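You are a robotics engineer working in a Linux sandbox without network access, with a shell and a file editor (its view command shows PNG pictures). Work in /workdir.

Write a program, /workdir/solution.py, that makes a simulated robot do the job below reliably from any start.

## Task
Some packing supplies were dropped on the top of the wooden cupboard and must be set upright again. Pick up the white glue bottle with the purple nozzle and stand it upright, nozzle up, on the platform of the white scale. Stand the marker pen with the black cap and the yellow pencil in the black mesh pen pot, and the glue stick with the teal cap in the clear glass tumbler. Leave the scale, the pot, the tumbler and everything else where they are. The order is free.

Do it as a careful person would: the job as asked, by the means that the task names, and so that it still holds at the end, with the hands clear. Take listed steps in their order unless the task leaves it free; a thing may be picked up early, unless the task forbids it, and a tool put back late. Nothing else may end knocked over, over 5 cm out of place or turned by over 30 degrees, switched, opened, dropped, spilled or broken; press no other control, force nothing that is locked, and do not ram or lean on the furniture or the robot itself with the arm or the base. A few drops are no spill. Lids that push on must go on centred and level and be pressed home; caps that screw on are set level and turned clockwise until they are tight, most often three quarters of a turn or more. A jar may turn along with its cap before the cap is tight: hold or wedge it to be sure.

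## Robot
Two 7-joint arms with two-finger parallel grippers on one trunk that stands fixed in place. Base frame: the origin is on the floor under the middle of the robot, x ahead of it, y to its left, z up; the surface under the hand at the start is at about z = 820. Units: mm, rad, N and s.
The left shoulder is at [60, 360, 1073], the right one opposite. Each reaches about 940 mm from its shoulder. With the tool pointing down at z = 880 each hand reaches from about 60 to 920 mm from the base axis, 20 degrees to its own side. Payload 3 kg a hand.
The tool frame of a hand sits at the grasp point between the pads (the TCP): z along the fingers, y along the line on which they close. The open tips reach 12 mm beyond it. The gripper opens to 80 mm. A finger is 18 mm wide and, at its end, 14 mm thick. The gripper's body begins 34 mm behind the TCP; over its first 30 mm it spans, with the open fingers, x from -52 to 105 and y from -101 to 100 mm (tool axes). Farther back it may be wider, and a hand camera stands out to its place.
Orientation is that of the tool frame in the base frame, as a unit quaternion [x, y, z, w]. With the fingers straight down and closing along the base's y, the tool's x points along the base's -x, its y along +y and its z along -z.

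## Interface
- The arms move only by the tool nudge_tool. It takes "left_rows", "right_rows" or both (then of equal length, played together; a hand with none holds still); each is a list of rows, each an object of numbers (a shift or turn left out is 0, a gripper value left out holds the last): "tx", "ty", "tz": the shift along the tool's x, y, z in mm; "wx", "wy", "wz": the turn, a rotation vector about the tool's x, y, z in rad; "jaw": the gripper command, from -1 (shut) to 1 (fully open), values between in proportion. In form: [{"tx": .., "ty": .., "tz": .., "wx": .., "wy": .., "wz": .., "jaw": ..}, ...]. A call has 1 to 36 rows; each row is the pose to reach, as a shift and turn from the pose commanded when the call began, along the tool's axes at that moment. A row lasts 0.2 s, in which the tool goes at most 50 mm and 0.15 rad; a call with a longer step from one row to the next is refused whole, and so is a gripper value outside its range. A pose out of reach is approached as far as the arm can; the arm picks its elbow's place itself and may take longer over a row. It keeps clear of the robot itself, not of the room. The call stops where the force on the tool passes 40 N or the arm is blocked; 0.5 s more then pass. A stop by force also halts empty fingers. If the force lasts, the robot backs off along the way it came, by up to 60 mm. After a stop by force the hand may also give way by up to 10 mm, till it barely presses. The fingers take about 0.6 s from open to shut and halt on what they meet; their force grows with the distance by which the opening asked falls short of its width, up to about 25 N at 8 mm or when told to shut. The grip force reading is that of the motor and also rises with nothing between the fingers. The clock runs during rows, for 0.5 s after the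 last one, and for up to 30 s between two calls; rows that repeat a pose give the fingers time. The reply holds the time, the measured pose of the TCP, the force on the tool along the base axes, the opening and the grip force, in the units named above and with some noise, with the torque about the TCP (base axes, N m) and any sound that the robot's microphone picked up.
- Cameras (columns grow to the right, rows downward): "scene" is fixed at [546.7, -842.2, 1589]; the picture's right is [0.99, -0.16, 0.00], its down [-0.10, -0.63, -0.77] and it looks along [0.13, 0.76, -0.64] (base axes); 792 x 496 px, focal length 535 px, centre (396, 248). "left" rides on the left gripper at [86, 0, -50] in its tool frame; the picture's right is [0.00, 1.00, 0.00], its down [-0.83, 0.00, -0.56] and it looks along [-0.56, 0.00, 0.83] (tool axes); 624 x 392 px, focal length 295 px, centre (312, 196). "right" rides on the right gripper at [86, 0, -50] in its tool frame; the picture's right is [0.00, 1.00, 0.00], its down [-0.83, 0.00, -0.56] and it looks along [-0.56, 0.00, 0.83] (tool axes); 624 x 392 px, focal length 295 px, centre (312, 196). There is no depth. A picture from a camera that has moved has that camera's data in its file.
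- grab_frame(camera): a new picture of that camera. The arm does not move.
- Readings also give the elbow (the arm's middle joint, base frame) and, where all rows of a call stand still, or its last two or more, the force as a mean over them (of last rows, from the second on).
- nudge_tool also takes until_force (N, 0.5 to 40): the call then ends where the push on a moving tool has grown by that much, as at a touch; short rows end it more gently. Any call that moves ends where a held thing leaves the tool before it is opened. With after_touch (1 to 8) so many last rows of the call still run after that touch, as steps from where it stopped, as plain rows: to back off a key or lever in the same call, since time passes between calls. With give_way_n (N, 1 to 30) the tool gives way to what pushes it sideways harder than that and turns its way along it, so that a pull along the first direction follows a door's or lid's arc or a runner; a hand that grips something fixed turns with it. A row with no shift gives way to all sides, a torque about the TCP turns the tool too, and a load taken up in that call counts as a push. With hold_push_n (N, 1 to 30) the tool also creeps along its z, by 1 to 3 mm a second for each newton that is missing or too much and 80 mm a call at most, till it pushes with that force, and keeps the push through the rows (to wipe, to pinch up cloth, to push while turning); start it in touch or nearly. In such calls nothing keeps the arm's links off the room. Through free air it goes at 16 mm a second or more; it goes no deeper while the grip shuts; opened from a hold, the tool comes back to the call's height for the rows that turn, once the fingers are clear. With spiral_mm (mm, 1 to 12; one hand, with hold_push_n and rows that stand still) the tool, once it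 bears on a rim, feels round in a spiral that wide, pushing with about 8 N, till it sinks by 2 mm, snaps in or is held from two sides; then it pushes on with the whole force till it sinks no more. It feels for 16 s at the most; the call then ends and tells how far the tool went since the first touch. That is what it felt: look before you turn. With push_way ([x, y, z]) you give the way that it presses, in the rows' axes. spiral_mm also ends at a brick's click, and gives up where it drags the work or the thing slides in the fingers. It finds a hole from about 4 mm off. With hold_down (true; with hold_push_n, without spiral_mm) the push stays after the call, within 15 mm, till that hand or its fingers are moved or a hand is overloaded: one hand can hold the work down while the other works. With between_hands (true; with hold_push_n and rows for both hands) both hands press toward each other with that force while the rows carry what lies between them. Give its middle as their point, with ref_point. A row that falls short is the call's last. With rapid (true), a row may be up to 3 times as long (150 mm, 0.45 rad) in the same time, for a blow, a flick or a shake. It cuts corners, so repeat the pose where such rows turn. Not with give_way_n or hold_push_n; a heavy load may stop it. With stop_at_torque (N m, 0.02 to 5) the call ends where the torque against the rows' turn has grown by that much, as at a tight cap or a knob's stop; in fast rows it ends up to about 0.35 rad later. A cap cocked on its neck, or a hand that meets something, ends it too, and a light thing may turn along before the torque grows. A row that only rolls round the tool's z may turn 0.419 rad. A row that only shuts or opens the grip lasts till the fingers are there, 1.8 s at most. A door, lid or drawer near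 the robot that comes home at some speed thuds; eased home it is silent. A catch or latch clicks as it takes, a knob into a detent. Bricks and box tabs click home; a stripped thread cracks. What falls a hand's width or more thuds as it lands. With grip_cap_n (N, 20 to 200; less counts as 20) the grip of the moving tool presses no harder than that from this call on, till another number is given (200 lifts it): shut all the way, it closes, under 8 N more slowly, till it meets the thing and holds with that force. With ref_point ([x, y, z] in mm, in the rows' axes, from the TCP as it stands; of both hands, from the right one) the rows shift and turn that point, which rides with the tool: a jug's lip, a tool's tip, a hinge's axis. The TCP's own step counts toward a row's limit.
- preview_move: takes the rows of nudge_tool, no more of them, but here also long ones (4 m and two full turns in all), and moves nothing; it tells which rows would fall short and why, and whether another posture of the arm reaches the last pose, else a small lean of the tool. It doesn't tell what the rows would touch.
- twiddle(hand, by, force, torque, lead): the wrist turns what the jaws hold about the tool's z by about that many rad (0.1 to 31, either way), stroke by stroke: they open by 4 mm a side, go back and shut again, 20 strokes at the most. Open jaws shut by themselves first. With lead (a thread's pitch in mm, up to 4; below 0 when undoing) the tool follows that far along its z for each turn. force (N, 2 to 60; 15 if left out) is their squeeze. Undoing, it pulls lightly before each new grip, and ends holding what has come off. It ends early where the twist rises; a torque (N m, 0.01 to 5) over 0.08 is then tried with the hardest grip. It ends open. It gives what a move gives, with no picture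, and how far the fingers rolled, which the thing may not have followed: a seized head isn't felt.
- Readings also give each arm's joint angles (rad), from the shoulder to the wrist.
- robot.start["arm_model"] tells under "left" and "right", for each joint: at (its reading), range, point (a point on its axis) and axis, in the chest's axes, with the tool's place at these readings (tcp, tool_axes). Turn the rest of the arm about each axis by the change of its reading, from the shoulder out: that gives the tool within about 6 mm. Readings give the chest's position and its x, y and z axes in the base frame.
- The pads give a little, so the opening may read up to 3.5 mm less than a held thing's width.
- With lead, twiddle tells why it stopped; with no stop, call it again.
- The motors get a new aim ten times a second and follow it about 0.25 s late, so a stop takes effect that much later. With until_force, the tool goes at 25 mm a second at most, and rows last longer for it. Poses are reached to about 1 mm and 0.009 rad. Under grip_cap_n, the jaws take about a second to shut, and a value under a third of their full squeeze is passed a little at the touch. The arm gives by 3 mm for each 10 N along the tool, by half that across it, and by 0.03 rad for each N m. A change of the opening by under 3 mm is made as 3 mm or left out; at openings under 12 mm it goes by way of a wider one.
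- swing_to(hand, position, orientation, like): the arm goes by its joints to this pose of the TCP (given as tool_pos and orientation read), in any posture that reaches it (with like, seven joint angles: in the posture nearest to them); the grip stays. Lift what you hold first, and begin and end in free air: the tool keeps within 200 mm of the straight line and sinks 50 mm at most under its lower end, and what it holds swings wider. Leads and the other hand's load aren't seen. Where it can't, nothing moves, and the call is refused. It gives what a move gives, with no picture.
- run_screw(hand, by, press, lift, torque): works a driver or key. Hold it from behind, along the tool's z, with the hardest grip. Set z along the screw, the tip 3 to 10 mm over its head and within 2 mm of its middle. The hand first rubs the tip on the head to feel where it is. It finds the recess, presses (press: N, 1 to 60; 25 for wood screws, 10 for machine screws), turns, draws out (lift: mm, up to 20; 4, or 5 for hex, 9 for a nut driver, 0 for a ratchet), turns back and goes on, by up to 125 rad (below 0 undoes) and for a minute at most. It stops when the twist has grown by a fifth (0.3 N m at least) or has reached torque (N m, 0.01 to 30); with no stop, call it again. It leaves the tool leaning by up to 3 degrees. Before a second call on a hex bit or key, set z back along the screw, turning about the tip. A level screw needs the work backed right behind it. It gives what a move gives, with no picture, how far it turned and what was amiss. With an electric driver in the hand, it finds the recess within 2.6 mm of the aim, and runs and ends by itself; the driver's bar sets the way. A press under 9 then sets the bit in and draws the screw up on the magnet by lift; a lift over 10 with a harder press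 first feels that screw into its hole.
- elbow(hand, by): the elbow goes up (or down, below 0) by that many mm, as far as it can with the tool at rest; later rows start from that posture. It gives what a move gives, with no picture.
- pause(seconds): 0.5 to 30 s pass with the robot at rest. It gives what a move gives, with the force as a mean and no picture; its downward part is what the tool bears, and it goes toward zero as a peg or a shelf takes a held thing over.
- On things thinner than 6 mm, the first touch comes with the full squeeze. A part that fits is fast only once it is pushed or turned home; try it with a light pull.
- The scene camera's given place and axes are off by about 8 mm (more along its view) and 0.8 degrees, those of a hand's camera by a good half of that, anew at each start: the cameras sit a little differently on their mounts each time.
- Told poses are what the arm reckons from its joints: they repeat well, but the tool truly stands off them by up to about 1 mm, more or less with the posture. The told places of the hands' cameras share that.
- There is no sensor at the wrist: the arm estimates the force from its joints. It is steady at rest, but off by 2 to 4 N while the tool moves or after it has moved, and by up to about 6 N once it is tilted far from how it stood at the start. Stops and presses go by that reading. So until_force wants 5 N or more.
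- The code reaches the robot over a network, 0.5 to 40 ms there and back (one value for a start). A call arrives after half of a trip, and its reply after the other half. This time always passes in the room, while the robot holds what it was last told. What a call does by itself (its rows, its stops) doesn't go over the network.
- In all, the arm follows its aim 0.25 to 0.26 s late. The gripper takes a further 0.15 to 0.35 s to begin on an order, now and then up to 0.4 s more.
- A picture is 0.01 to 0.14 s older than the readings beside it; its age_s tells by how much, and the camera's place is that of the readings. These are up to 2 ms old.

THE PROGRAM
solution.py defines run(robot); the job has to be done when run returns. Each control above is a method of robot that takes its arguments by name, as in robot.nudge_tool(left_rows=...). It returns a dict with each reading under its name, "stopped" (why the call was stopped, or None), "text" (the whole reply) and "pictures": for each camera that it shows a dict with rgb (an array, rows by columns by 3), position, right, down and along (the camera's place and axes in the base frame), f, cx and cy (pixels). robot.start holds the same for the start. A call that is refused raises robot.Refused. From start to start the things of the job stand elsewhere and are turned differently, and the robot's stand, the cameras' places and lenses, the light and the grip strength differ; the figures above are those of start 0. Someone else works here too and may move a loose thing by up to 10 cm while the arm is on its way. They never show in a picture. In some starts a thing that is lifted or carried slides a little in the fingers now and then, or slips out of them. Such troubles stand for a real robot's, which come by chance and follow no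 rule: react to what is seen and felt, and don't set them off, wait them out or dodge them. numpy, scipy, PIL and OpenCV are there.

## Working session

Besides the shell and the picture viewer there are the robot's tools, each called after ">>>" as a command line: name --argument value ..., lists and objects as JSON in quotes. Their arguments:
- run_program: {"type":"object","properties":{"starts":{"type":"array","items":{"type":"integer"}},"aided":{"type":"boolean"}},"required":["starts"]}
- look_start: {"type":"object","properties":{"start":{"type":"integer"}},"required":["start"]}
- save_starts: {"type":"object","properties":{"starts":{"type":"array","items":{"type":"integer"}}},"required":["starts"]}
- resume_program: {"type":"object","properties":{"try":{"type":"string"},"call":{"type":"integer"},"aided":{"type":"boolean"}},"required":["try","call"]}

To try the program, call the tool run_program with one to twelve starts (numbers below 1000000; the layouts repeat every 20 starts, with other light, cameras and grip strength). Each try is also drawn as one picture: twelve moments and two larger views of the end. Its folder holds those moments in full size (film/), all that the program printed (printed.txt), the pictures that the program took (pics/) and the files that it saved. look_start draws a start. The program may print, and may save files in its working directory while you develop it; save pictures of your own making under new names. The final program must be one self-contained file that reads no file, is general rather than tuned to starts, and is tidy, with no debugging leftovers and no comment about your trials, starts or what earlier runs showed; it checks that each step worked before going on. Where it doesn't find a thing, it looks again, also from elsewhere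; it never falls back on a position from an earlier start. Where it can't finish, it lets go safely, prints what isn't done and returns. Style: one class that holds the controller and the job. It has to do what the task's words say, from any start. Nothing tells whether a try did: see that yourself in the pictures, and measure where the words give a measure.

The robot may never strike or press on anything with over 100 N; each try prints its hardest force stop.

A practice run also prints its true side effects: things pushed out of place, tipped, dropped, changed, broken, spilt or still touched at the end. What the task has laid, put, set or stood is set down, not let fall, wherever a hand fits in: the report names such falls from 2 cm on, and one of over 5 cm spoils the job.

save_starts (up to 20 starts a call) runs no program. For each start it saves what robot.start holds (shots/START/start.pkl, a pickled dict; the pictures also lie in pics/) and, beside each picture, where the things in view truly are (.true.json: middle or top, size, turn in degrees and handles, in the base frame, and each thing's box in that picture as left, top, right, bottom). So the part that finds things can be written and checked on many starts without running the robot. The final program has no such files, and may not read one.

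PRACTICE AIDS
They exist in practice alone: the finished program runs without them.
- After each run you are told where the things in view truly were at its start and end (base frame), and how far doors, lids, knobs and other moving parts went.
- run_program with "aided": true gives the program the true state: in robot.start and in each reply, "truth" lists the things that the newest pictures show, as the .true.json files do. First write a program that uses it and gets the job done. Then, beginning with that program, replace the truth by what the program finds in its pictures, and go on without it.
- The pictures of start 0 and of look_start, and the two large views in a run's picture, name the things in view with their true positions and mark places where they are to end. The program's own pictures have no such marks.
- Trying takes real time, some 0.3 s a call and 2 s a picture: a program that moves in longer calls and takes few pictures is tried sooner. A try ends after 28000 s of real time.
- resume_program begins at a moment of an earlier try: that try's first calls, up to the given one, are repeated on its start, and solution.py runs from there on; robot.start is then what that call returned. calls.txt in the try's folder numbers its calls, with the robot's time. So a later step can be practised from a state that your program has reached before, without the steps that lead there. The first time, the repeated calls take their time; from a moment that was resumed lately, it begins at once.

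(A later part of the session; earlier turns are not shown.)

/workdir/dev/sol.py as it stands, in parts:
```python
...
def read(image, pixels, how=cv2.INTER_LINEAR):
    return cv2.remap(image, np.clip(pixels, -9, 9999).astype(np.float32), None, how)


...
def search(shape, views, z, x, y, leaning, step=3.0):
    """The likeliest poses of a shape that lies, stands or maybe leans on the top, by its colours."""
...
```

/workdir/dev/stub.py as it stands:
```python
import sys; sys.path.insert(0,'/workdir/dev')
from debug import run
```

View /workdir/view/a.png

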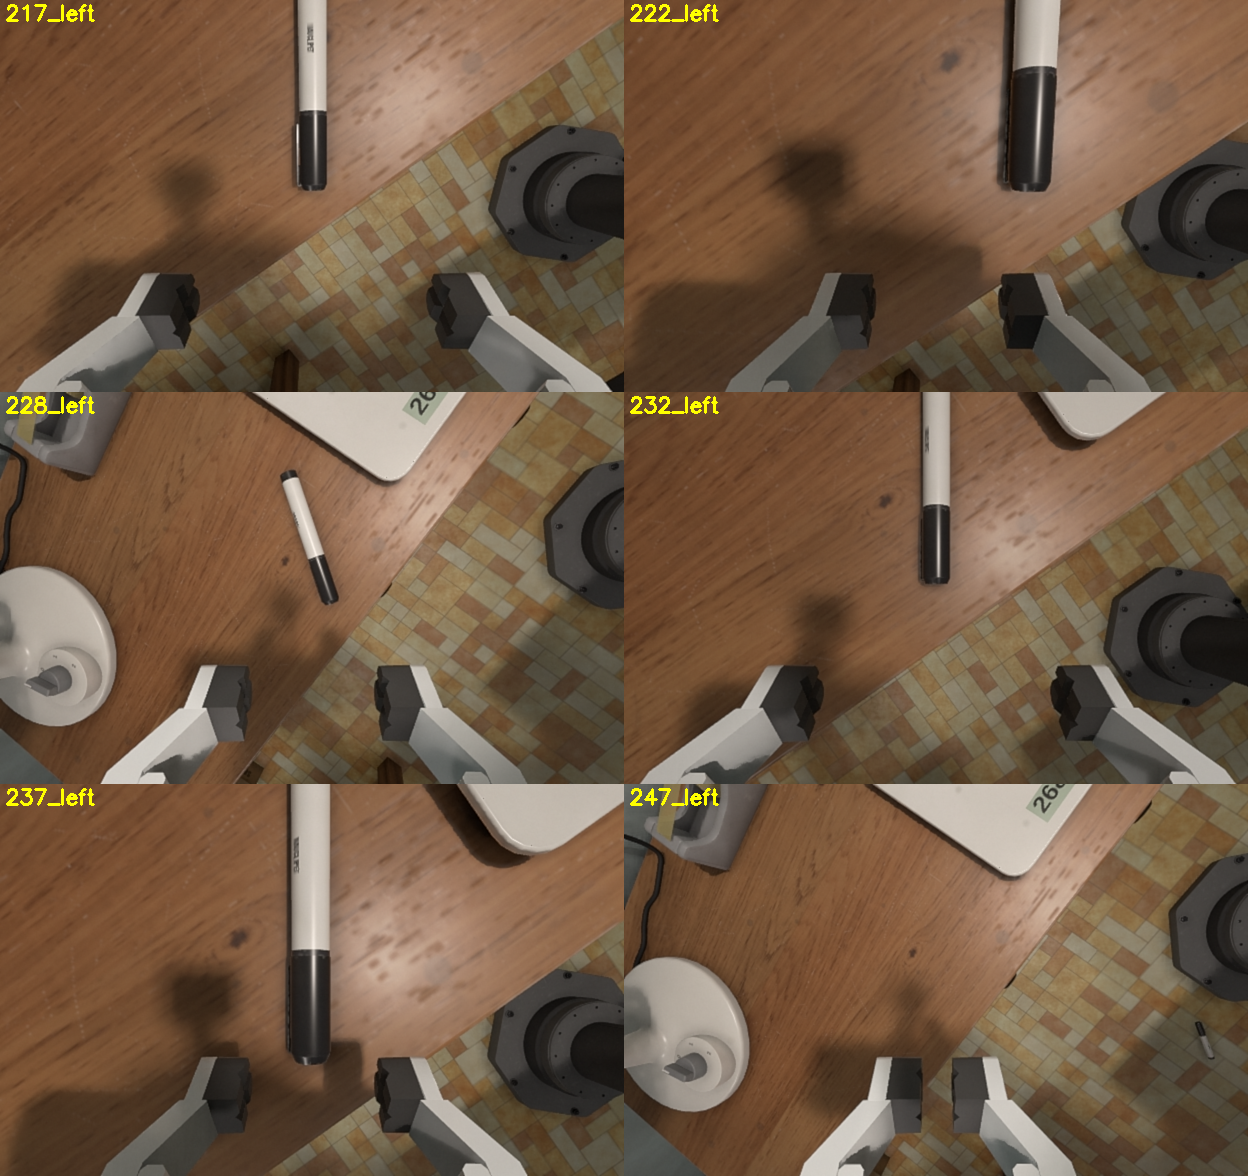

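```bash
cd /workdir; sed -n 980,1333p solution.py
```

```text
# ---------------------------------------------------------------- keeping clear

def clearance(world, balls, touching=False):
    """How far each set of balls stays from everything. Those marked as touching may touch the top or the scale."""
    points, radius = balls[..., :3], balls[..., 3]
    x, y, height = points[..., 0], points[..., 1], points[..., 2] - world.z
    cells = [(x - ROOM_X[0]) / CELL, (y - ROOM_Y[0]) / CELL, height / CELL - 0.5]
    gap = ndimage.map_coordinates(world.clutter, cells, order=1, mode="nearest")
    gap = np.hypot(gap, np.maximum(ROOM_X[0] - x, 0) + np.maximum(height - ROOM_HEIGHT, 0)) - world.caution
    gap = np.minimum(gap, np.minimum(world.x[1] + 4 - x, np.minimum(y - world.y[0], world.y[1] - y) + 200))
    support = np.maximum(height, world.x[0] - 40 - x)
    for name, pose in world.poses.items():
        if name in SHAPES:
            gap = np.minimum(gap, thing_gap(SHAPES[name], pose, points))
        elif name in CUPS:
            ring = np.hypot(x - pose[0, 3], y - pose[1, 3]) - CUPS[name].radius
            gap = np.minimum(gap, np.hypot(ring, np.maximum(height - CUPS[name].height, 0)) - 2)
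        else:
            beside = np.abs((points - pose[:3, 3]) @ pose[:3, :2]) - SCALE.half
            over, rise = beside.max(-1) < 0, height - SCALE.height
            support = np.where(over, rise, support)
            gap = np.minimum(gap, np.where(over, np.inf, np.hypot(length(np.maximum(beside, 0)), np.maximum(rise, 0))))
    if world.other is not None and gap.size:
        apart = cdist(points.reshape(-1, 3), world.other[:, :3]) - world.other[:, 3]
        gap = np.minimum(gap, apart.min(1).reshape(gap.shape) - ARM_GAP)
    support = np.where(touching & (support - radius > -0.8), np.inf, support)
    return (np.minimum(gap, support) - radius).min(-1)


def clearance_at(world, poses, balls, touching=False):
    """The clearance of balls at each of many poses, worked out in parts to spare memory."""
    parts = np.array_split(poses, 1 + len(poses) // 250)
    return np.concatenate([clearance(world, placed(part, balls), touching) for part in parts])


def tightness(gap):
    """The cost of passing things by that gap."""
    return np.where(gap > 1, 8 * np.exp(-np.abs(gap) / 5) + 2 * np.exp(-np.abs(gap) / 25), np.inf)


def without(world, name):
    return altered(world, poses={other: pose for other, pose in world.poses.items() if other != name})


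def front_limit(world, carrying, ends):
    """The least x for the tool between these two poses: what is carried stays over the top."""
    return min(world.x[0] + 80 if carrying else 340, ends[:, 0, 3].min())


def swing_is_safe(world, arm, start, end, load, carrying):
    """Whether an arm keeps clear and near the straight line while it swings from one posture to another."""
    postures = np.linspace(start, end, 6 + int(25 * np.abs(end - start).max()))
    tools, joints, _ = forward(arm, postures)
    balls, path = np.concatenate([placed(tools, load), link_balls(joints)], 1), tools[:, :3, 3]
    gap, gone = clearance(world, balls), np.r_[0, length(np.diff(balls[:, :len(load), :3], axis=0)).mean(1).cumsum()]
    need = np.minimum(np.minimum(gap[0] + 0.1 * gone, gap[-1] + 0.1 * (gone[-1] - gone)) - 3, 35)
    front = front_limit(world, carrying, tools[[0, -1]]) - 15
    return ((gap > need).all() and length(path - np.linspace(path[0], path[-1], len(path))).max() < 140
            and path[:, 2].min() > path[[0, -1], 2].min() - 30 and path[:, 0].min() > front)


def route(world, hand, goal, load, carrying, spread, stride):
    """Postures, a stride apart at most, by which an arm can swing to the goal posture, or None."""
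    arm, start, random = world.arms[hand], world.postures[hand], np.random.default_rng(0)
    if length(goal - start) < stride and swing_is_safe(world, arm, start, goal, load, carrying):
        return [goal]
    nodes = start + (goal - start) * np.clip(random.uniform(-0.2, 1.2, (1500, 1)), 0, 1)
    nodes += random.normal(size=nodes.shape) * random.uniform(0.05, spread, (len(nodes), 1))
    ends = np.tile([start, goal], (100, 1))
    retreats = shifted(forward(arm, ends)[0], spread * random.normal((-150, 0, 100), 200, (len(ends), 3)))
    nodes[:3 * len(ends):3] = solve(arm, retreats, ends, 4, relax=False)[0]
    tools, joints, _ = forward(arm, nodes)
    good = np.minimum(clearance_at(world, tools, load), clearance(world, link_balls(joints))) > 40
    good &= (np.minimum(nodes - arm.low, arm.high - nodes).min(1) > 0.2) & (nodes[:, 3] > 0.6)
    good &= tools[:, 0, 3] > front_limit(world, carrying, forward(arm, ends[:2])[0])
    good &= tools[:, 2, 3] < world.z + (330 if carrying else 550)
    nodes = np.vstack([start, goal, nodes[good][:120]])
    apart, passed = cdist(nodes, nodes), {}
    effort = np.where(apart < stride, apart ** 1.2 + 0.5, np.inf)
    for _ in range(700):
        before, path = dijkstra(effort, indices=0, return_predecessors=True)[1], [1]
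        if before[1] < 0:
            return None
        while path[0] != 0:
            path.insert(0, before[path[0]])
        for a, b in zip(path, path[1:]):
            if (a, b) not in passed:
                passed[a, b] = swing_is_safe(world, arm, nodes[a], nodes[b], load, carrying)
            if not passed[a, b]:
                effort[a, b] = np.inf
                break
        else:
            return list(nodes[path[1:]])
    return None


def hidden_share(world, places, targets):
    """For each place of a camera: the share of the targets that it can't see."""
    sights = targets + np.linspace(0.06, 0.9, 20)[:, None, None, None] * (places[:, None] - targets)
    sights = np.concatenate([sights, np.zeros(sights.shape[:-1] + (1,))], -1)
    return (clearance(world, np.moveaxis(sights, 0, 2)) < 0).mean(1)


def vantages(world, hand, places, costs, target, load):
    """Postures, best first, in which a hand's camera looks at the target from one of these places."""
    arm = world.arms[hand]
    cameras = frame(places[:, None], (target - places)[:, None], heading(np.arange(5, 360, 30)))
    cameras[..., :3, :3] = cameras[..., :3, :3] @ turn([-0.15, 0, 0])
    tools = (cameras @ np.linalg.inv(arm.camera)).reshape(-1, 4, 4)
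    cost = np.repeat(costs, cameras.shape[1]) + reach_cost(arm, tools) + np.where(tools[:, 0, 3] > 400, 0, np.inf)
    live = np.isfinite(cost)
    cost[live] += tightness(clearance_at(world, tools[live], load) - 38)
    order = [k for k in np.argsort(cost)[:120] if np.isfinite(cost[k])]
    if not order:
        return []
    postures, effort = best_postures(world, hand, tools[order])
    effort += cost[order] + 0.5 * length(postures - world.postures[hand])
    return [postures[k] for k in np.argsort(effort)[:4] if np.isfinite(effort[k])]


# ---------------------------------------------------------------- grasps and moves

def make_grasps(name):
    """Ways to hold a thing: the tool's pose in the thing's frame, the width held and a cost."""
    shape, grasps = SHAPES[name], []
    for along, roll, bite, cost in HOLDS[name]:
        width = 2 * length(heading(roll)[:2] * (half_width(shape, along), half_width(shape, along, 2)))
        for slant, side in zip(*combinations(SLANTS, (1, -1))):
            out, back = heading(roll + 90), heading(roll + 90, slant)
            depth = max(11.5 * (back @ out) + 9 * abs(back[2]) - bite, 0)
            pose = frame(along * UP + depth * out, -back, side * np.cross(heading(roll), back))
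            balls = placed(pose, hand_balls([width + 12, width]))
            gap = thing_gap(shape, np.eye(4), balls[..., :3]) - balls[..., 3]
            if gap[0].min() > 1.5 and gap[1].min() > -1.5:
                grasps.append(Record(pose=pose, width=width, cost=cost))
    return grasps


def rolled(shape, pose):
    """The poses that a shape can't be told from."""
    angles = np.arange(0, 360, 15 if shape.round else 180)
    if shape.round:
        pose = frame(pose[:3, 3], pose[:3, 2], np.cross(UP, pose[:3, 2]) + (1e-6, 0, 0))
    return pose @ frame(np.zeros(3), UP, heading(angles))


def thing_balls(shape):
    """Balls that fill a shape."""
    along = np.linspace(-1, 1, 13) * shape.half
    wide, thick = half_width(shape, along), half_width(shape, along, 2)
    along = np.clip(along, thick - shape.half, shape.half - thick)
    return np.vstack([np.stack([side * (wide - thick), 0 * along, along, thick], 1) for side in (1, -1)[shape.round:]])


def way_free(world, name, pose):
    """The short first shift by which a thing best comes free of its neighbours."""
    sides = np.vstack([np.zeros(3), 6 * heading(np.arange(0, 360, 45)), 12 * heading(np.arange(0, 360, 45))])
    steps = sides[:, None] + np.array([15, 35, 60, 90])[:, None] * UP
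    gap = clearance(world, placed(shifted(pose, steps), thing_balls(SHAPES[name])), True).min(1)
    return sides[np.argmax(np.minimum(gap, 7) - 0.2 * length(sides))] + 15 * UP


def along_way(poses, ways):
    """Poses all along ways that each consist of two shifts from a pose."""
    steps = np.concatenate([np.linspace(0, ways[:, 0], 3)[:-1], np.linspace(ways[:, 0], ways[:, 1], 6)])
    return shifted(poses, steps)


def rate_strokes(world, hand, name, options, rise):
    """Completes options for taking (rise None) or setting down a thing, and adds to their cost.

    Each gets the jaws' opening, the ways of the empty and of the loaded hand, and the posture in which to enter."""
    arm, each, taking = world.arms[hand], np.arange(len(options)), rise is None
    tools, things = (np.array([getattr(option, key) for option in options]) for key in ("tool", "thing"))
    widths, back = np.array([option.grasp.width for option in options]), -tools[:, :3, 2]

    def rate(way, balls):
        gaps = clearance(world, placed(along_way(tools, way), balls), FINGERS)
        return tightness(gaps.min(0)) + 0.5 * tightness(gaps[-1] - 12)

    empty = np.stack([45 * back, HOVER * back if taking else 70 * back + 55 * UP], 1)
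    plays = np.array([13, 7] if taking else [13, 7, 4.5])[:, None]
    openings = np.minimum(widths + 2 * plays, 80)
    opened = np.array([rate(empty, hand_balls(opening)) for opening in openings]) + 6 / plays
    first = np.broadcast_to(way_free(world, name, things[0]) if taking else 15 * UP, back.shape)
    ends = [LIFT * UP, LIFT * unit(UP + 3 * back)] if taking else [(rise - 15) * UP]
    ways = np.array([np.stack([first, first + end], 1) for end in ends])
    loaded = np.array([rate(way, hand_balls(widths)) for way in ways])
    if taking:
        gaps = [clearance(world, placed(along_way(things, way)[2:], thing_balls(SHAPES[name]))).min(0) for way in ways]
        loaded[1] += 1 + 0.5 * np.maximum(np.minimum(gaps[0], 10) - gaps[1], 0) ** 2
    opening, full = openings[opened.argmin(0), each], ways[loaded.argmin(0), each]
    postures, cost = best_postures(world, hand, tools)
    inward = np.linspace(0.2, 0.8, 4)[:, None, None] * tools[:, :3, 3] * (0, -1, 0) + full[:, 1]
    walled = clearance(world, placed(shifted(tools, inward), PALM[-3:])).min(0) < -15
    cost += opened.min(0) + 0.5 * loaded.min(0) + 8 * walled
    for way in (full, empty) if taking else (empty, full):
        entry = postures
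        for poses in along_way(tools, way)[2:]:
            entry, fits = solve(arm, poses, entry, 3, relax=False)
            cost += np.where(fits & (clearance(world, link_balls(forward(arm, entry)[1])) > 0), 0, np.inf)
        cost += 0.3 * strain(arm, entry)
    for k, option in enumerate(options):
        option.cost += cost[k]
        option.opening, option.empty, option.loaded, option.entry = opening[k], empty[k], full[k], entry[k]


def lever(things, tools):
    """How far the heavy bottle's weight acts from the line on which the fingers close."""
    arm = things[..., :3, 3] + BOTTLE_BALANCE * things[..., :3, 2] - tools[..., :3, 3]
    return (np.cross(arm, UP) * tools[..., :3, 1]).sum(-1)


def lifted(name, option):
    """The grasp that a way of taking leads to: held far from its balance, the bottle swings down between the pads."""
    pull = lever(option.thing, option.tool)
    if name != "glue bottle" or abs(pull) < LONGEST_LEVER:
        return option.grasp
    swings = frame(np.zeros(3), heading(0, -np.sign(pull) * np.arange(0, 90, 3)), (1, 0, 0))
    things = option.tool @ swings @ np.linalg.inv(option.grasp.pose)
    thing = things[np.argmax(np.abs(lever(things, option.tool)) < 0.8 * LONGEST_LEVER)]
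    return altered(option.grasp, pose=np.linalg.inv(thing) @ option.tool)


def handicap(world, name, things, tools, taking):
    """The cost of a slanting tool, of a pose like one that has failed, and of the bottle's twist on the pads."""
    cost = (tilt_of(-tools[..., :3, 2]) / 70) ** 4
    for failed in world.failed:
        cost += 4 * (length(moved(tools - failed, 100 * np.eye(3))).max(-1) < 35)
    if name == "glue bottle":
        share = np.abs(lever(things, tools)) / LONGEST_LEVER
        cost += np.where(share < 1, 4.5 * share ** 4, 25 if taking else np.inf)
    return cost


def options_for(world, hand, name, groups, grasps, rise=None, bias=0.0, tries=3, most=350):
    """For each group of poses of a thing and each grasp: the best way to take it (rise None) or set it down there."""
    world, found = without(world, name), {}
    if not len(groups) or not grasps:
        return found
    tools = groups[:, None] @ np.array([grasp.pose for grasp in grasps])[:, None]
    least = np.array([grasp.width + (12 if rise is None else 9) for grasp in grasps])[:, None]
    least = np.broadcast_to(least, tools.shape[:3])
    plain = handicap(world, name, groups[:, None], tools, rise is None) + bias
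    plain += 0.5 * np.array([grasp.cost for grasp in grasps])[:, None]
    x, y, z, height = np.moveaxis(tools[..., 2, :], -1, 0)
    tips = height + 11.5 * z - 9 * np.abs(x) - (least / 2 + 13) * np.abs(y)
    short = np.maximum(world.z - tips, 0)
    if rise:
        tools, plain = shifted(tools, short[..., None] * UP), plain + short
    rough = np.where(short > (10 if rise else 1), np.inf, plain + reach_cost(world.arms[hand], tools))
    for g, live in enumerate(np.isfinite(rough).swapaxes(0, 1)):
        poses, balls = tools[:, g][live], hand_balls(least[0, g, 0])
        for way in (0 * UP, 70 * (UP if rise else -poses[:, :3, 2])):
            rough[:, g][live] += tightness(clearance_at(world, shifted(poses, way), balls, FINGERS))
    ranked = np.argsort(rough, -1)[..., :tries]
    rough = (np.take_along_axis(rough, ranked, -1) + 1.5 * np.arange(ranked.shape[-1])).reshape(len(groups), -1)
    rough += 2 * rough.argsort().argsort()
    picks = [np.unravel_index(k, ranked.shape) for k in rough.argsort(None)[:most] if np.isfinite(rough.flat[k])]
    options = [Record(hand=hand, key=(s, g), grasp=grasps[g], thing=groups[s, k], tool=tools[s, g, k],
                      cost=plain[s, g, k]) for s, g, k in ((s, g, ranked[s, g, rank]) for s, g, rank in picks)]
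    if options:
        rate_strokes(world, hand, name, options, rise)
    for option in sorted(options, key=lambda option: -option.cost):
        if np.isfinite(option.cost):
            found[option.key] = option
    return found


def corrected(world, name, option):
    """A way of taking a thing, made to suit where the thing has now been found; None if little of it would be left."""
    poses = rolled(SHAPES[name], world.poses[name])
    bias = 20 * length(poses[:, :3, 0] - option.thing[:3, 0])
    fresh = altered(option, thing=poses[bias.argmin()], tool=poses[bias.argmin()] @ option.grasp.pose)
    if length(moved(fresh.tool - option.tool, hand_balls(option.opening)[FINGERS, :3])).max() > 3:
        fresh = options_for(world, option.hand, name, poses[None], [option.grasp], None, bias).get((0, 0))
    return fresh if fresh and length(moved(fresh.tool - option.tool, PALM[:, :3])).max() < 30 else None


def goal_poses(world, name):
    """Poses in which a thing may be let go at its home, their costs, and from how high it has to come down."""
    shape, home = SHAPES[name], world.poses[HOMES[name]]
    if HOMES[name] not in CUPS:
        return on_pan(world, home, np.arange(0, 360, 10)), 0.0, SETTING
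    cup, pen = CUPS[HOMES[name]], HOMES[name] == "pen pot"
    offsets = np.vstack([np.zeros(3)] + [far * heading(np.arange(0, 360, 60)) for far in ((10, 21) if pen else (10,))])
    which, spin, lean = combinations(range(len(offsets)), np.arange(0, 360, 15), (8, 17) if pen else (0,))
    axes = heading(spin - 90, lean)
    middles = home[:3, 3] + offsets[which] + axes * (shape.half - 0.5 * cup.height)
    poses, rise = resting(shape, frame(middles, axes, heading(spin)), world.z + cup.floor), cup.height + 30
    way = shifted(poses[:, None], np.linspace(0, rise, 12)[:, None] * UP)
    gap = clearance(without(world, name), placed(way, thing_balls(shape)), True).min(1)
    return poses[gap > 3], 2 * tightness(gap[gap > 3] - 2), rise


def spare_poses(world, name):
    """Groups of poses on the free part of the top where a thing can wait for another grasp, and their costs."""
    shape, others, front = SHAPES[name], without(world, name), world.x[0]
    spots = level_grid(world.z, 20, (front + 70, front + 300), (-460, 461)).reshape(-1, 3)
    headroom = clearance(others, np.c_[spots + 60 * UP, np.zeros(len(spots))][:, None], True)
    merit = np.minimum(headroom, 110) - 0.08 * np.abs(spots[:, 1]) - 0.1 * np.abs(spots[:, 0] - front - 160)
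    aims = [(heading(a), heading(a + 90)) for a in range(0, 360, 30)]
    if HOMES[name] != "pen pot":
        aims += [(UP, heading(a)) for a in range(0, 1 if shape.round else 180, 45)]
    chosen = []
    for axis, across in aims:
        poses = resting(shape, frame(spots, axis, across), world.z)
        balls = placed(poses, thing_balls(shape))
        room = np.minimum(clearance(without(others, "scale"), balls, True), balls[..., 0].min(1) - front - 35)
        room[clearance(others, balls + (0, 0, 12, 12), True) < 0] = 0
        left = np.where(room > 15, merit + np.minimum(room, 50), -np.inf)
        for _ in range(14 if axis[2] and shape.round else 7):
            if np.isfinite(left.max()):
                chosen.append(poses[left.argmax()])
                left = np.where(length(spots - spots[left.argmax()]) < 75, -np.inf, left)
    costs = [5 * (name == "glue stick" and pose[2, 2] < 0.5) + 4 * ramp(pose[0, 3] - front, 130, 60) for pose in chosen]
    return np.array([rolled(shape, pose) for pose in chosen]), np.reshape(costs, (-1, 1, 1))


def cheapest(name, options, count=40):
    """The best of these options, the grasps that they lead to and their costs."""
    best = sorted(options.values(), key=lambda option: option.cost)[:count]
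    return best, [lifted(name, option) for option in best], np.array([option.cost for option in best])[:, None]


def plan_move(world, name):
    """The next move for a thing, or None: how to take it, whether it then goes home, and how to set it down."""
    poses, bias, rise = goal_poses(world, name)
    present, takes, ends, plans = rolled(SHAPES[name], world.poses[name]), {}, {}, []
    for hand in HANDS:
        takes[hand] = options_for(world, hand, name, present[None], GRASPS[name], tries=6)
        ends[hand] = options_for(world, hand, name, poses[None], GRASPS[name], rise, bias, tries=8)
        taken, grasps, costs = cheapest(name, takes[hand])
        puts = options_for(world, hand, name, poses[None], grasps, rise, costs + bias, tries=8)
        plans += [Record(cost=put.cost, take=taken[g], home=True, put=put) for (_, g), put in puts.items()]
    easiest = sum(min((o.cost for hand in HANDS for o in side[hand].values()), default=0) for side in (takes, ends))
    if min((plan.cost for plan in plans), default=np.inf) > easiest + DETOUR:
        spare, waiting = spare_poses(world, name)
        onward = np.full(len(spare), np.inf)
        for hand in HANDS:
            _, grasps, costs = cheapest(name, ends[hand])
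            for (s, _), take in options_for(world, hand, name, spare, grasps, None, costs, 2).items():
                onward[s] = min(onward[s], take.cost)
        for hand in HANDS:
            taken, grasps, costs = cheapest(name, takes[hand])
            puts = options_for(world, hand, name, spare, grasps, SETTING, costs + waiting + onward[:, None, None], 2)
            plans += [Record(cost=put.cost + DETOUR / 2, take=taken[g], home=False, put=put)
                      for (_, g), put in puts.items()]
    return min(plans, key=lambda plan: plan.cost, default=None)


GRASPS = {name: make_grasps(name) for name in SHAPES}
```

```bash
cd /workdir/runs; python - <<'E'
import glob,re,numpy as np
for f in sorted(glob.glob('0*/log.txt')):
    L=open(f).read().split('\n')
    for i,l in enumerate(L):
        if 'BACK OFF' in l and ('slipped' in l or 'left the tool' in l):
            nm=re.search(r'the (glue stick|glue bottle|marker|pencil)',l)
            pl=[x for x in L[:i] if 'PLAN' in x][-1]; name=re.search(r'PLAN (.*?) c?',pl)[1]; name=re.search(r'PLAN (glue \w+|\w+)',pl)[1]
            m=re.search(r': (\w) s(-?\d+) phi(\d+).*?\[t(\d+).*?@\[([^\]]*)\]',pl)
            p0=[x for x in L[:i] if f' find {name}' in x][-1]; p0=np.array(re.search(r'q[\d.]+ \[([^\]]*)\]',p0)[1].split(),float)
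            nx=[x for x in L[i:] if f'PLAN {name}' in x and '@' in x]
            if not nx: print(f[:13],name,'no replan'); continue
            p1=np.array(re.search(r'@\[([^\]]*)\]',nx[0])[1].split(),float)
            took=any('take -> True' in x for x in L[i-4:i])
            print(f[:13],name[:11].ljust(11),'s',m[2],'phi',m[3],'t',m[4],'from',p0.round(),'moved',(p1-p0).round(),'late' if took else '')
E
```

```text
007_start1/lo glue stick  s 40 phi 15 t 15 from [670. 483. 865.] moved [-2. -4.  5.] 
007_start1/lo glue stick  s 40 phi 15 t 15 from [670. 483. 865.] moved [-3. -2.  4.] 
007_start1/lo glue bottle s -20 phi 77 t 13 from [ 745. -361.  847.] moved [-2. -8. -6.] 
009_start1/lo marker      s 56 phi 65 t 25 from [666.  80. 830.] moved [-6. -1.  0.] 
009_start1/lo marker      s 56 phi 65 t 25 from [662.  78. 830.] moved [  40. -331.   30.] 
009_start1/lo pencil      s 38 phi 65 t 25 from [718. -11. 824.] moved [   1. -188.   52.] late
009_start16/l marker      s -30 phi 90 t 0 from [640. 346. 830.] moved [ 1. -0.  0.] 
010_start1/lo glue bottle s -10 phi 90 t 0 from [ 744. -364.  842.] moved [2. 2. 0.] 
010_start16/l glue bottle s -10 phi 77 t 13 from [ 606. -141.  842.] moved [-43.  -9.   0.] 
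010_start16/l glue bottle s -10 phi 77 t 13 from [ 565. -148.  842.] moved [-11.  -9.   0.] 
010_start16/l marker no replan
010_start8/lo marker no replan
011_start8/lo marker no replan
012_start43/l glue stick  s 22 phi 30 t 30 from [901. 507. 869.] moved [-5. -2.  0.] 
012_start43/l marker      s 56 phi 65 t 25 from [766. -63. 829.] moved [ 1. -2.  0.] 
012_start44/l glue stick  s 40 phi 30 t 30 from [705. 178. 869.] moved [2. 3. 0.] 
012_start44/l marker no replan
012_start46/l glue bottle s 0 phi 65 t 25 from [ 705. -347.  841.] moved [0. 6. 0.] 
012_start46/l marker      s 46 phi 90 t 0 from [762. 426. 828.] moved [-7.  8.  0.] 
012_start46/l marker      s 32 phi 90 t 0 from [755. 433. 828.] moved [10.  0.  0.] 
012_start47/l glue stick  s 5 phi 45 t 45 from [898. 551. 869.] moved [-37.   5.   0.] 
012_start47/l marker no replan
014_start52/l glue stick  s 33 phi 0 t 0 from [ 668. -220.  869.] moved [-1.  1.  0.] 
014_start54/l glue bottle s -30 phi 105 t 15 from [ 718. -361.  841.] moved [-3.  2.  0.] 
014_start54/l pencil      s 72 phi 65 t 25 from [719. -11. 824.] moved [-12.  11.   0.] 
014_start55/l glue stick  s 33 phi 0 t 0 from [668. -18. 869.] moved [  64. -124.  -28.] 
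014_start55/l pencil      s 55 phi 65 t 25 from [ 717. -109.  824.] moved [-11.  16.   0.] 
014_start55/l pencil      s 55 phi 65 t 25 from [704. -94. 824.] moved [ 67. -57.  13.] 
014_start59/l glue stick  s 40 phi 30 t 30 from [802.  21. 870.] moved [2. 0. 0.] 
015_start68/l glue bottle s -60 phi 105 t 18 from [ 745. -309.  842.] moved [ 6. -8.  0.] 
015_start68/l marker      s 8 phi 77 t 13 from [623. 460. 830.] moved [-3. -2.  0.] 
015_start73/l marker      s 56 phi 45 t 45 from [611. 386. 829.] moved [ 144. -122.    0.] 
015_start74/l pencil      s 55 phi 57 t 33 from [717. -11. 826.] moved [-13.   5.   0.] 
017_start120/ glue stick  s 22 phi 30 t 30 from [796. 545. 869.] moved [-138. -359.  -18.] 
017_start120/ glue stick  s 22 phi 77 t 13 from [658. 186. 851.] moved [  88. -142.  -18.] 
017_start120/ marker      s 40 phi 77 t 13 from [782. 466. 829.] moved [-6. -4.  0.] 
017_start126/ glue stick  s 40 phi 45 t 45 from [667.  76. 868.] moved [ -10. -194.  -36.] 
017_start126/ glue bottle s -20 phi 77 t 13 from [ 634. -304.  841.] moved [-3. -6.  0.] 
017_start126/ marker      s 46 phi 65 t 25 from [ 665. -121.  828.] moved [66. 87.  6.] 
017_start126/ pencil no replan
017_start131/ pencil      s 38 phi 65 t 25 from [716.  89. 825.] moved [-1.  5.  0.] 
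018_start143/ marker      s 46 phi 65 t 25 from [764. 185. 829.] moved [ 101. -333.   55.] 
018_start143/ glue stick  s 40 phi 45 t 45 from [807. -61. 869.] moved [-2.  1.  0.] 
018_start154/ marker      s 32 phi 90 t 0 from [619. 504. 829.] moved [0. 7. 0.] 
018_start155/ marker      s 46 phi 57 t 33 from [668.  -1. 828.] moved [6. 9. 0.] 
018_start155/ pencil      s 55 phi 65 t 25 from [ 716. -110.  824.] moved [-39.   9.   0.] 
019_start168/ glue stick  s 40 phi 45 t 45 from [774. 467. 868.] moved [-2.  2.  0.] 
019_start171/ pencil      s 38 phi 65 t 25 from [716.  91. 824.] moved [-17.  12.   0.] 
019_start171/ pencil      s 38 phi 65 t 25 from [698. 104. 824.] moved [0. 1. 0.] 
```

```bash
cd /workdir; for s in 201 212 220 208; do echo == $s; grep -v "pause\|grab_frame" runs/021_start$s/calls.txt | awk '{printf "%s:%d%s ",$1,$2,substr($4,1,1)}' | fold -w 4000 | tail -c 1500; echo; done; cat dev/fake.py | head -60
```

```text
== 201
1:1n 5:4n 9:7n 13:10n 17:13n 21:17n 25:31s 26:37s 29:39s 32:44s 35:48s 38:54s 41:87n 42:89s 43:92s 46:95n 47:98n 50:101n 51:103n 52:105n 53:111n 54:113s 55:116s 59:118n 60:122n 61:125n 65:128n 66:130n 70:136n 71:138s 72:140s 75:143n 76:146n 79:149n 80:150n 81:152n 82:158n 83:160s 84:162s 88:165n 89:170n 90:173n 94:176n 95:179n 99:190n 100:191s 101:196s 104:199n 105:202n 108:205n 109:206n 110:209n 111:215n 112:217s 113:219s 114:222s 118:224n 119:227n 120:231n 124:233n 125:236n 129:241s 130:242s 133:246s 136:249s 139:252s 142:262n 143:264s 144:266s 147:269n 148:273n 151:276n 152:277n 153:279n 154:285n 155:287s 156:290s 157:293s 161:295n 162:301n 163:305n 167:308n 168:310n 172:315s 173:317s 176:323n 177:326s 180:329n 181:333n 184:336n 185:337n 186:341n 187:342n 188:343n 189:349n 190:352s 191:353s 192:357s 193:359s 197:361n 198:367n 199:370n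 203:373n 204:375n 208:385s 209:387s 210:390s 213:392s 216:395s 219:399s 222:403s 223:405s 226:415s 227:417s 230:420s 233:423s 236:426s 239:429s 242:455s 245:459s 248:464s 249:466s 252:469s 255:474s 258:477s 261:498s 264:501s 267:505s 268:508s 271:511s 274:517s 277:520s 280:544s 283:547s 284:550s 287:554s 288:557s 291:559s 294:564s 297:568s 298:569s 301:573s 
== 212
1:2n 5:6n 9:9n 13:12n 17:15n 21:19n 25:33s 26:36s 29:39s 32:42s 35:46s 38:52s 41:85n 42:87s 43:91s 46:94n 47:98n 50:101n 51:102n 52:104n 53:110n 54:112s 55:113s 56:115s 60:118n 61:121n 62:125n 66:128n 67:130n 71:136s 74:140s 77:147n 78:149s 79:151s 82:154n 83:158n 86:161n 87:162n 88:164n 89:170n 90:174s 91:175s 92:178s 96:181n 97:185n 98:188n 102:191n 103:193n 107:200n 108:202s 109:204s 110:206s 113:209n 114:212n 117:215n 118:217n 119:218n 120:224n 121:226s 122:229s 126:232n 127:237n 128:240n 132:243n 133:245n 137:253n 138:255s 139:257s 140:259s 143:263n 144:266n 147:269n 148:270n 149:272n 150:278n 151:280s 152:282s 153:284s 157:288n 158:291n 159:293n 163:296n 164:298n 168:306n 169:308s 170:311s 173:314n 174:317n 177:320n 178:322n 179:323n 180:325n 181:330n 182:335s 185:338n 186:341n 189:344n 190:346n 191:347n 192:353n 193:356s 194:358s 195:363s 199:366n 200:372n 201:375n 205:378n 206:380n 210:388n 211:390s 212:392s 215:395n 216:398n 219:401n 220:402n 221:405n 222:406n 223:407n 224:413n 225:417s 226:419s 227:421s 231:423n 232:429n 233:431n 237:434n 238:436n 242:441s 243:443s 246:446s 249:452s 250:454s 253:458s 256:462s 259:465s 262:468s 263:471s 
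== 220
63n 84:166s 85:169s 89:173n 90:178n 91:182n 95:185n 96:187n 100:193s 103:196s 106:202s 109:204s 112:206s 115:209s 118:212s 119:213s 122:220n 123:225s 126:228n 127:232n 130:235n 131:236n 132:238n 133:244n 134:246s 135:250s 136:252s 137:254s 138:256s 142:261s 143:263s 144:265s 145:268s 149:272n 150:275n 151:278n 155:281n 156:284n 160:289s 161:291s 164:297s 167:305n 168:307s 169:310s 170:312s 173:315n 174:319n 177:322n 178:323n 179:325n 180:332n 181:335s 182:339s 186:342n 187:346n 191:349n 192:350n 193:351s 197:354n 198:357n 202:360n 203:361n 204:362s 208:365n 209:369n 213:372n 214:375s 215:377s 216:380s 220:383n 221:386n 225:389n 226:390n 227:391s 231:394n 232:397n 236:400n 237:400n 238:402s 242:404n 243:408n 247:411n 248:412n 249:415n 250:416n 251:418n 252:421s 253:422s 256:425s 259:433n 260:435s 263:438n 264:442n 267:445n 268:446n 269:448n 270:454n 271:456s 272:460s 276:464n 277:467n 278:470n 282:473n 283:475n 287:486n 288:488s 289:491s 290:493s 293:496n 294:500n 297:503n 298:505n 299:506n 300:512n 301:515s 302:517s 303:519s 307:522n 308:525n 309:528n 313:531n 314:533n 318:540n 319:543s 320:546s 323:549n 324:552n 327:555n 328:557n 329:558n 330:564n 331:569s 332:570s 333:574s 337:576n 338:581n 339:585n 343:588n 344:590n 348:598n 349:600s 350:602s 353:605n 354:609n 357:612n 358:613n 359:616n 360:617n 361:619n 362:625n 363:628s 364:630s 365:632s 369:635n 370:640n 371:644n 375:647n 376:649n 380:654s 381:657s 384:660s 387:666s 388:669s 391:673s 394:677s 397:680s 400:683s 401:685s 
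== 208
1:1n 5:5n 9:8n 13:11n 17:14n 21:18n 25:32s 26:38s 29:41s 32:44s 35:47s 38:54s 41:86n 42:88s 43:89s 46:93n 47:96n 50:99n 51:100n 52:102n 53:108n 54:110s 55:113s 59:115n 60:120n 61:124n 65:127n 66:130n 70:138s 71:140s 72:143s 75:145s 78:148s 81:150s 84:153s 87:162n 88:165s 89:168s 92:171n 93:174n 96:177n 97:179n 98:181n 99:187n 100:191s 101:194s 102:196s 106:198n 107:201n 108:204n 112:207n 113:209n 117:214s 120:219s 123:226n 124:229s 125:231s 128:235n 129:238n 132:241n 133:243n 134:245n 135:248n 136:250n 137:252s 140:255s 143:264n 144:267s 147:270n 148:273n 151:276n 152:278n 153:280n 154:286n 155:288s 156:290s 157:295s 161:297n 162:300n 163:303n 167:306n 168:308n 172:316n 173:318s 174:321s 175:323s 178:326n 179:330n 182:332n 183:334n 184:335n 185:342n 186:344s 187:347s 188:348s 189:351s 193:353n 194:356n 195:359n 199:361n 200:364n 204:372n 205:374s 206:376s 207:378s 210:381n 211:385n 214:388n 215:389n 216:391n 217:397n 218:399s 219:401s 220:405s 224:407n 225:413n 226:415n 230:419n 231:421n 235:428n 236:431s 237:435s 240:438n 241:442n 244:444n 245:446n 246:449n 247:450n 248:451n 249:458n 250:460s 251:462s 252:464s 256:467n 257:472n 258:475n 262:477n 263:479n 267:484s 268:487s 271:490s 274:496s 275:498s 278:501s 281:505s 284:508s 287:511s 288:514s 
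"""kinematic stand-in for the robot; truth-based perception. fake.py L3 R17 ... (layout or random)"""
import sys,time,traceback,numpy as np,sol as M,common
from t3 import world
from debug import d
from scipy.spatial.transform import Rotation as Rot
np.set_printoptions(precision=0,suppress=True,linewidth=200)
M.shows_depth=lambda *a: True
def gap(W,n):
    if n in M.CUPS:
        b=np.array([np.r_[W.poses[n][:2,3],W.z+h,41] for h in(42,55)]); return M.clearance(M.altered(M.without(W,n),caution=-4),b,True)
    return M.clearance(M.altered(M.without(W,n),caution=-4),M.placed(W.poses[n],M.thing_balls(M.SHAPES[n])),True)
def layout(a):
    k=int(a[1:]); W=world(k%20)
    if a[0]=='L': return W
    r=np.random.default_rng(k); o=W.poses['scale'][:3,3]-[696,250,0]; o[2]=W.z
    for n in('glue stick','marker','glue bottle','tumbler','pen pot'): del W.poses[n]
    def put(n,x,y,ax,need=0):
        for _ in range(500):
            p=o+[r.uniform(*x),r.uniform(*y),0]; A=ax(); P=M.frame(p,A,np.cross([0,1e-3,1],A))
            W.poses[n]=M.resting(M.SHAPES[n],P,W.z) if n in M.SHAPES else P
            S=W.poses['scale']; off=np.abs((M.solid(n,W.poses[n])-S[:3,3])@S[:3,:2])-M.SCALE.half
            if gap(W,n)>need and off.max(1).min()>0 and M.solid(n,W.poses[n])[:,0].min()>W.x[0]-15: return
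        raise ValueError(n)
    put('tumbler',(620,955),(-400,-300),lambda:M.UP); put('pen pot',(630,945),(-390,-180),lambda:M.UP)
    put('glue stick',(560,970),(280,665),lambda:M.UP); put('marker',(549,790),(340,670),lambda:M.heading(r.uniform(0,360)))
    for sp in (2,10,25,50,80,120):
        try: put('glue bottle',(718-sp,718+sp),(-358-sp/2,-358+sp/2),lambda:M.heading(92+r.uniform(-1,1)*min(sp,30)),-1); break
        except ValueError: pass
    return W
class Fake:
    class Refused(Exception): pass
    def __init__(s,W,st,seed):
        s.W=W; s.q=dict(W.postures); s.w={h:80. for h in M.HANDS}; s.held=None; s.start=st; s.r=np.random.default_rng(seed); s.notes=[]; s.n=0; s.low=99
    def tool(s,h): return M.forward(s.W.arms[h],s.q[h][None])[0][0]
    def reply(s,stop=None):
        s.n+=1; r=dict(stopped=stop)
        for h in M.HANDS:
            T=s.tool(h); r.update({h+'_tool_pos':T[:3,3],h+'_orientation':Rot.from_matrix(T[:3,:3]).as_quat(),h+'_joint angles':s.q[h],h+'_width':s.w[h]})
        return r
    def check(s,h,what):
        T,J,_=M.forward(s.W.arms[h],s.q[h][None]); o=M.OTHER[h]; To,Jo,_=M.forward(s.W.arms[o],s.q[o][None])
        W=M.altered(s.W,caution=-10,other=np.vstack([M.placed(To[0],M.hand_balls(s.w[o])),M.link_balls(Jo[0])])-[0,0,0,15])
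        B=np.vstack([M.placed(T[0],M.hand_balls(s.w[h])),M.link_balls(J[0])])
        if s.held and s.held[0]==h:
            n=s.held[1]; s.W.poses[n]=T[0]@s.held[2]; W=M.without(W,n)
            if what=='swing': B=np.vstack([B,M.placed(s.W.poses[n],M.thing_balls(M.SHAPES[n]))])
        g=M.clearance(W,B[:,None]+[0,0,0,0],True); 
        if g.min()<(-3.5 if what=='nudge' else 8): s.hit=min(s.hit,(g.min(),what,h,int(g.argmin()),tuple(B[g.argmin(),:3].round())))
    def done(s,stop=None):
        if s.hit[0]<99: s.notes.append(f'HIT@{s.n} {s.hit[0]:.0f} {s.hit[1:4]} {np.array(s.hit[4])}')
        return s.reply(stop)
    def pause(s,seconds): return s.reply()
    def swing_to(s,hand,position,orientation,like):
        s.hit=(99,)
        for q in np.linspace(s.q[hand],like,25): s.q[hand]=q; s.check(hand,'swing')
        return s.done()
    def nudge_tool(s,until_force=None,**k):
        s.hit=(99,)
        for key,rows in k.items():
            h=key[:-5]; T0=s.tool(h); arm=s.W.arms[h]
```

```bash
cd /workdir; cp dev/stub.py solution.py
```

```text
(no output)
```

>>> run_program --starts '[201,212,220]' --aided true

```text
start 201: the program ran to its end; ended at 414 s after 242 calls; force stops 0; side effects: none; picture: runs/022_start201/film.png
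truly, at the start (base frame, mm): craft glue bottle middle [744.0, -362.0, 841.0], turned -19.0 degrees; kitchen scale pan top [714.0, 250.0, 838.0], turned -90.0 degrees; glue stick middle [670.0, 480.0, 868.0], turned 87.0 degrees; tumbler middle [855.0, -294.0, 866.0], turned 74.0 degrees; pencil middle [717.0, -10.0, 824.0], turned 0.0 degrees; pen pot middle [693.0, -265.0, 869.0], turned -51.0 degrees; marker pen middle [573.0, 416.0, 829.0], turned 51.0 degrees; kitchen scale tare button middle [610.0, 195.0, 839.0], slid to -0.0 (shut 0.0, open 2.0); kitchen scale middle [696.0, 250.0, 829.0], turned -90.0 degrees; dispatch card middle [626.0, -140.0, 821.0], turned -85.0 degrees
truly, at the end (base frame, mm): craft glue bottle middle [713.0, 249.0, 925.0], turned -23.0 degrees; kitchen scale pan top [714.0, 250.0, 838.0], turned -90.0 degrees; glue stick middle [853.0, -296.0, 880.0], turned -17.0 degrees; tumbler middle [855.0, -294.0, 866.0], turned 74.0 degrees; pencil middle [690.0, -249.0, 896.0], turned -56.0 degrees; pen pot middle [693.0, -265.0, 869.0], turned -51.0 degrees; marker pen middle [693.0, -282.0, 890.0], turned -78.0 degrees; ball of twine middle [719.0, -524.0, 855.0], turned 0.0 degrees; desk fan vanes middle [801.0, 720.0, 1085.0], turned to 0.0 degrees (shut 0.0, open 180.0); lid middle [876.0, -510.0, 1030.0], turned 0.0 degrees; kitchen scale tare button middle [610.0, 195.0, 839.0], slid to -0.0 (shut 0.0, open 2.0)
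truly, parts that move: kitchen scale tare button slides from 0 (shut) to 2 (open) mm: -0 at the start, -0 to -0 on the way, -0 at the end; desk fan vanes turns from 0 (shut) to 180 (open) degrees: 0 at the start, 0 to 0 on the way, 0 at the end; desk fan speed dial turns from 0 (shut) to 120 (open) degrees: 0 at the start, 0 to 0 on the way, 0 at the end; right packing cupboard door turns from 0 (shut) to 108 (open) degrees: 0 at the start, 0 to 0 on the way, 0 at the end; top packing cupboard drawer slides from 0 (shut) to 348 (open) mm: 0 at the start, 0 to 0 on the way, 0 at the end

start 212: the program ran to its end; ended at 444 s after 259 calls; force stops 0; side effects: none; picture: runs/022_start212/film.png
truly, at the start (base frame, mm): craft glue bottle middle [734.0, -424.0, 906.0], turned -9.0 degrees; kitchen scale pan top [714.0, 250.0, 838.0], turned -90.0 degrees; glue stick middle [666.0, 460.0, 868.0], turned -99.0 degrees; tumbler middle [727.0, -361.0, 866.0], turned 134.0 degrees; pencil middle [717.0, -10.0, 824.0], turned 0.0 degrees; pen pot middle [865.0, -187.0, 869.0], turned 76.0 degrees; marker pen middle [562.0, 471.0, 829.0], turned -105.0 degrees; dispatch card middle [626.0, -140.0, 821.0], turned -85.0 degrees; kitchen scale tare button middle [610.0, 195.0, 839.0], slid to -0.0 (shut 0.0, open 2.0); kitchen scale middle [696.0, 250.0, 829.0], turned -90.0 degrees; dispatch card middle [616.0, 20.0, 821.0], turned -90.0 degrees
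truly, at the end (base frame, mm): craft glue bottle middle [716.0, 249.0, 925.0], turned 1.0 degrees; kitchen scale pan top [714.0, 250.0, 838.0], turned -90.0 degrees; glue stick middle [727.0, -362.0, 880.0], turned -160.0 degrees; tumbler middle [727.0, -361.0, 866.0], turned 134.0 degrees; pencil middle [867.0, -171.0, 895.0], turned -119.0 degrees; pen pot middle [865.0, -187.0, 869.0], turned 76.0 degrees; marker pen middle [879.0, -176.0, 890.0], turned 53.0 degrees; ball of twine middle [719.0, -524.0, 855.0], turned 0.0 degrees; lid middle [876.0, -510.0, 1030.0], turned 0.0 degrees; kitchen scale tare button middle [610.0, 195.0, 839.0], slid to -0.0 (shut 0.0, open 2.0)
truly, parts that move: kitchen scale tare button slides from 0 (shut) to 2 (open) mm: -0 at the start, -0 to -0 on the way, -0 at the end; desk fan vanes turns from 0 (shut) to 180 (open) degrees: 0 at the start, 0 to 0 on the way, 0 at the end; desk fan speed dial turns from 0 (shut) to 120 (open) degrees: 0 at the start, 0 to 0 on the way, 0 at the end; top packing cupboard drawer slides from 0 (shut) to 348 (open) mm: 0 at the start, 0 to 0 on the way, 0 at the end

start 220: the program ran to its end; ended at 670 s after 391 calls; force stops 0; side effects: none; picture: runs/022_start220/film.png
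truly, at the start (base frame, mm): craft glue bottle middle [706.0, -343.0, 841.0], turned 11.0 degrees; kitchen scale pan top [714.0, 250.0, 838.0], turned -90.0 degrees; glue stick middle [795.0, 545.0, 868.0], turned 78.0 degrees; tumbler middle [779.0, -358.0, 866.0], turned -104.0 degrees; pencil middle [717.0, -10.0, 824.0], turned 0.0 degrees; pen pot middle [852.0, -245.0, 869.0], turned 160.0 degrees; marker pen middle [780.0, 466.0, 829.0], turned 178.0 degrees; kitchen scale tare button middle [610.0, 195.0, 839.0], slid to -0.0 (shut 0.0, open 2.0); kitchen scale middle [696.0, 250.0, 829.0], turned -90.0 degrees; dispatch card middle [626.0, -140.0, 821.0], turned -85.0 degrees; lid middle [876.0, -510.0, 1030.0], turned 0.0 degrees
truly, at the end (base frame, mm): craft glue bottle middle [712.0, 252.0, 925.0], turned -58.0 degrees; kitchen scale pan top [714.0, 250.0, 838.0], turned -90.0 degrees; glue stick middle [780.0, -358.0, 880.0], turned -90.0 degrees; tumbler middle [779.0, -358.0, 866.0], turned -104.0 degrees; pencil middle [861.0, -259.0, 895.0], turned 148.0 degrees; pen pot middle [852.0, -245.0, 869.0], turned 160.0 degrees; marker pen middle [868.0, -247.0, 890.0], turned -12.0 degrees; ball of twine middle [719.0, -524.0, 855.0], turned 0.0 degrees; desk fan vanes middle [801.0, 720.0, 1085.0], turned to 0.0 degrees (shut 0.0, open 180.0); lid middle [876.0, -510.0, 1030.0], turned 0.0 degrees; kitchen scale tare button middle [610.0, 195.0, 839.0], slid to -0.0 (shut 0.0, open 2.0)
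truly, parts that move: kitchen scale tare button slides from 0 (shut) to 2 (open) mm: -0 at the start, -0 to -0 on the way, -0 at the end; desk fan vanes turns from 0 (shut) to 180 (open) degrees: 0 at the start, 0 to 0 on the way, 0 at the end; desk fan speed dial turns from 0 (shut) to 120 (open) degrees: 0 at the start, 0 to 0 on the way, 0 at the end; top packing cupboard drawer slides from 0 (shut) to 348 (open) mm: 0 at the start, 0 to 0 on the way, 0 at the end; right packing cupboard door turns from 0 (shut) to 108 (open) degrees: 0 at the start, 0 to 0 on the way, 0 at the end
Trouble with the marker: the marker slipped out of the fingers.
```

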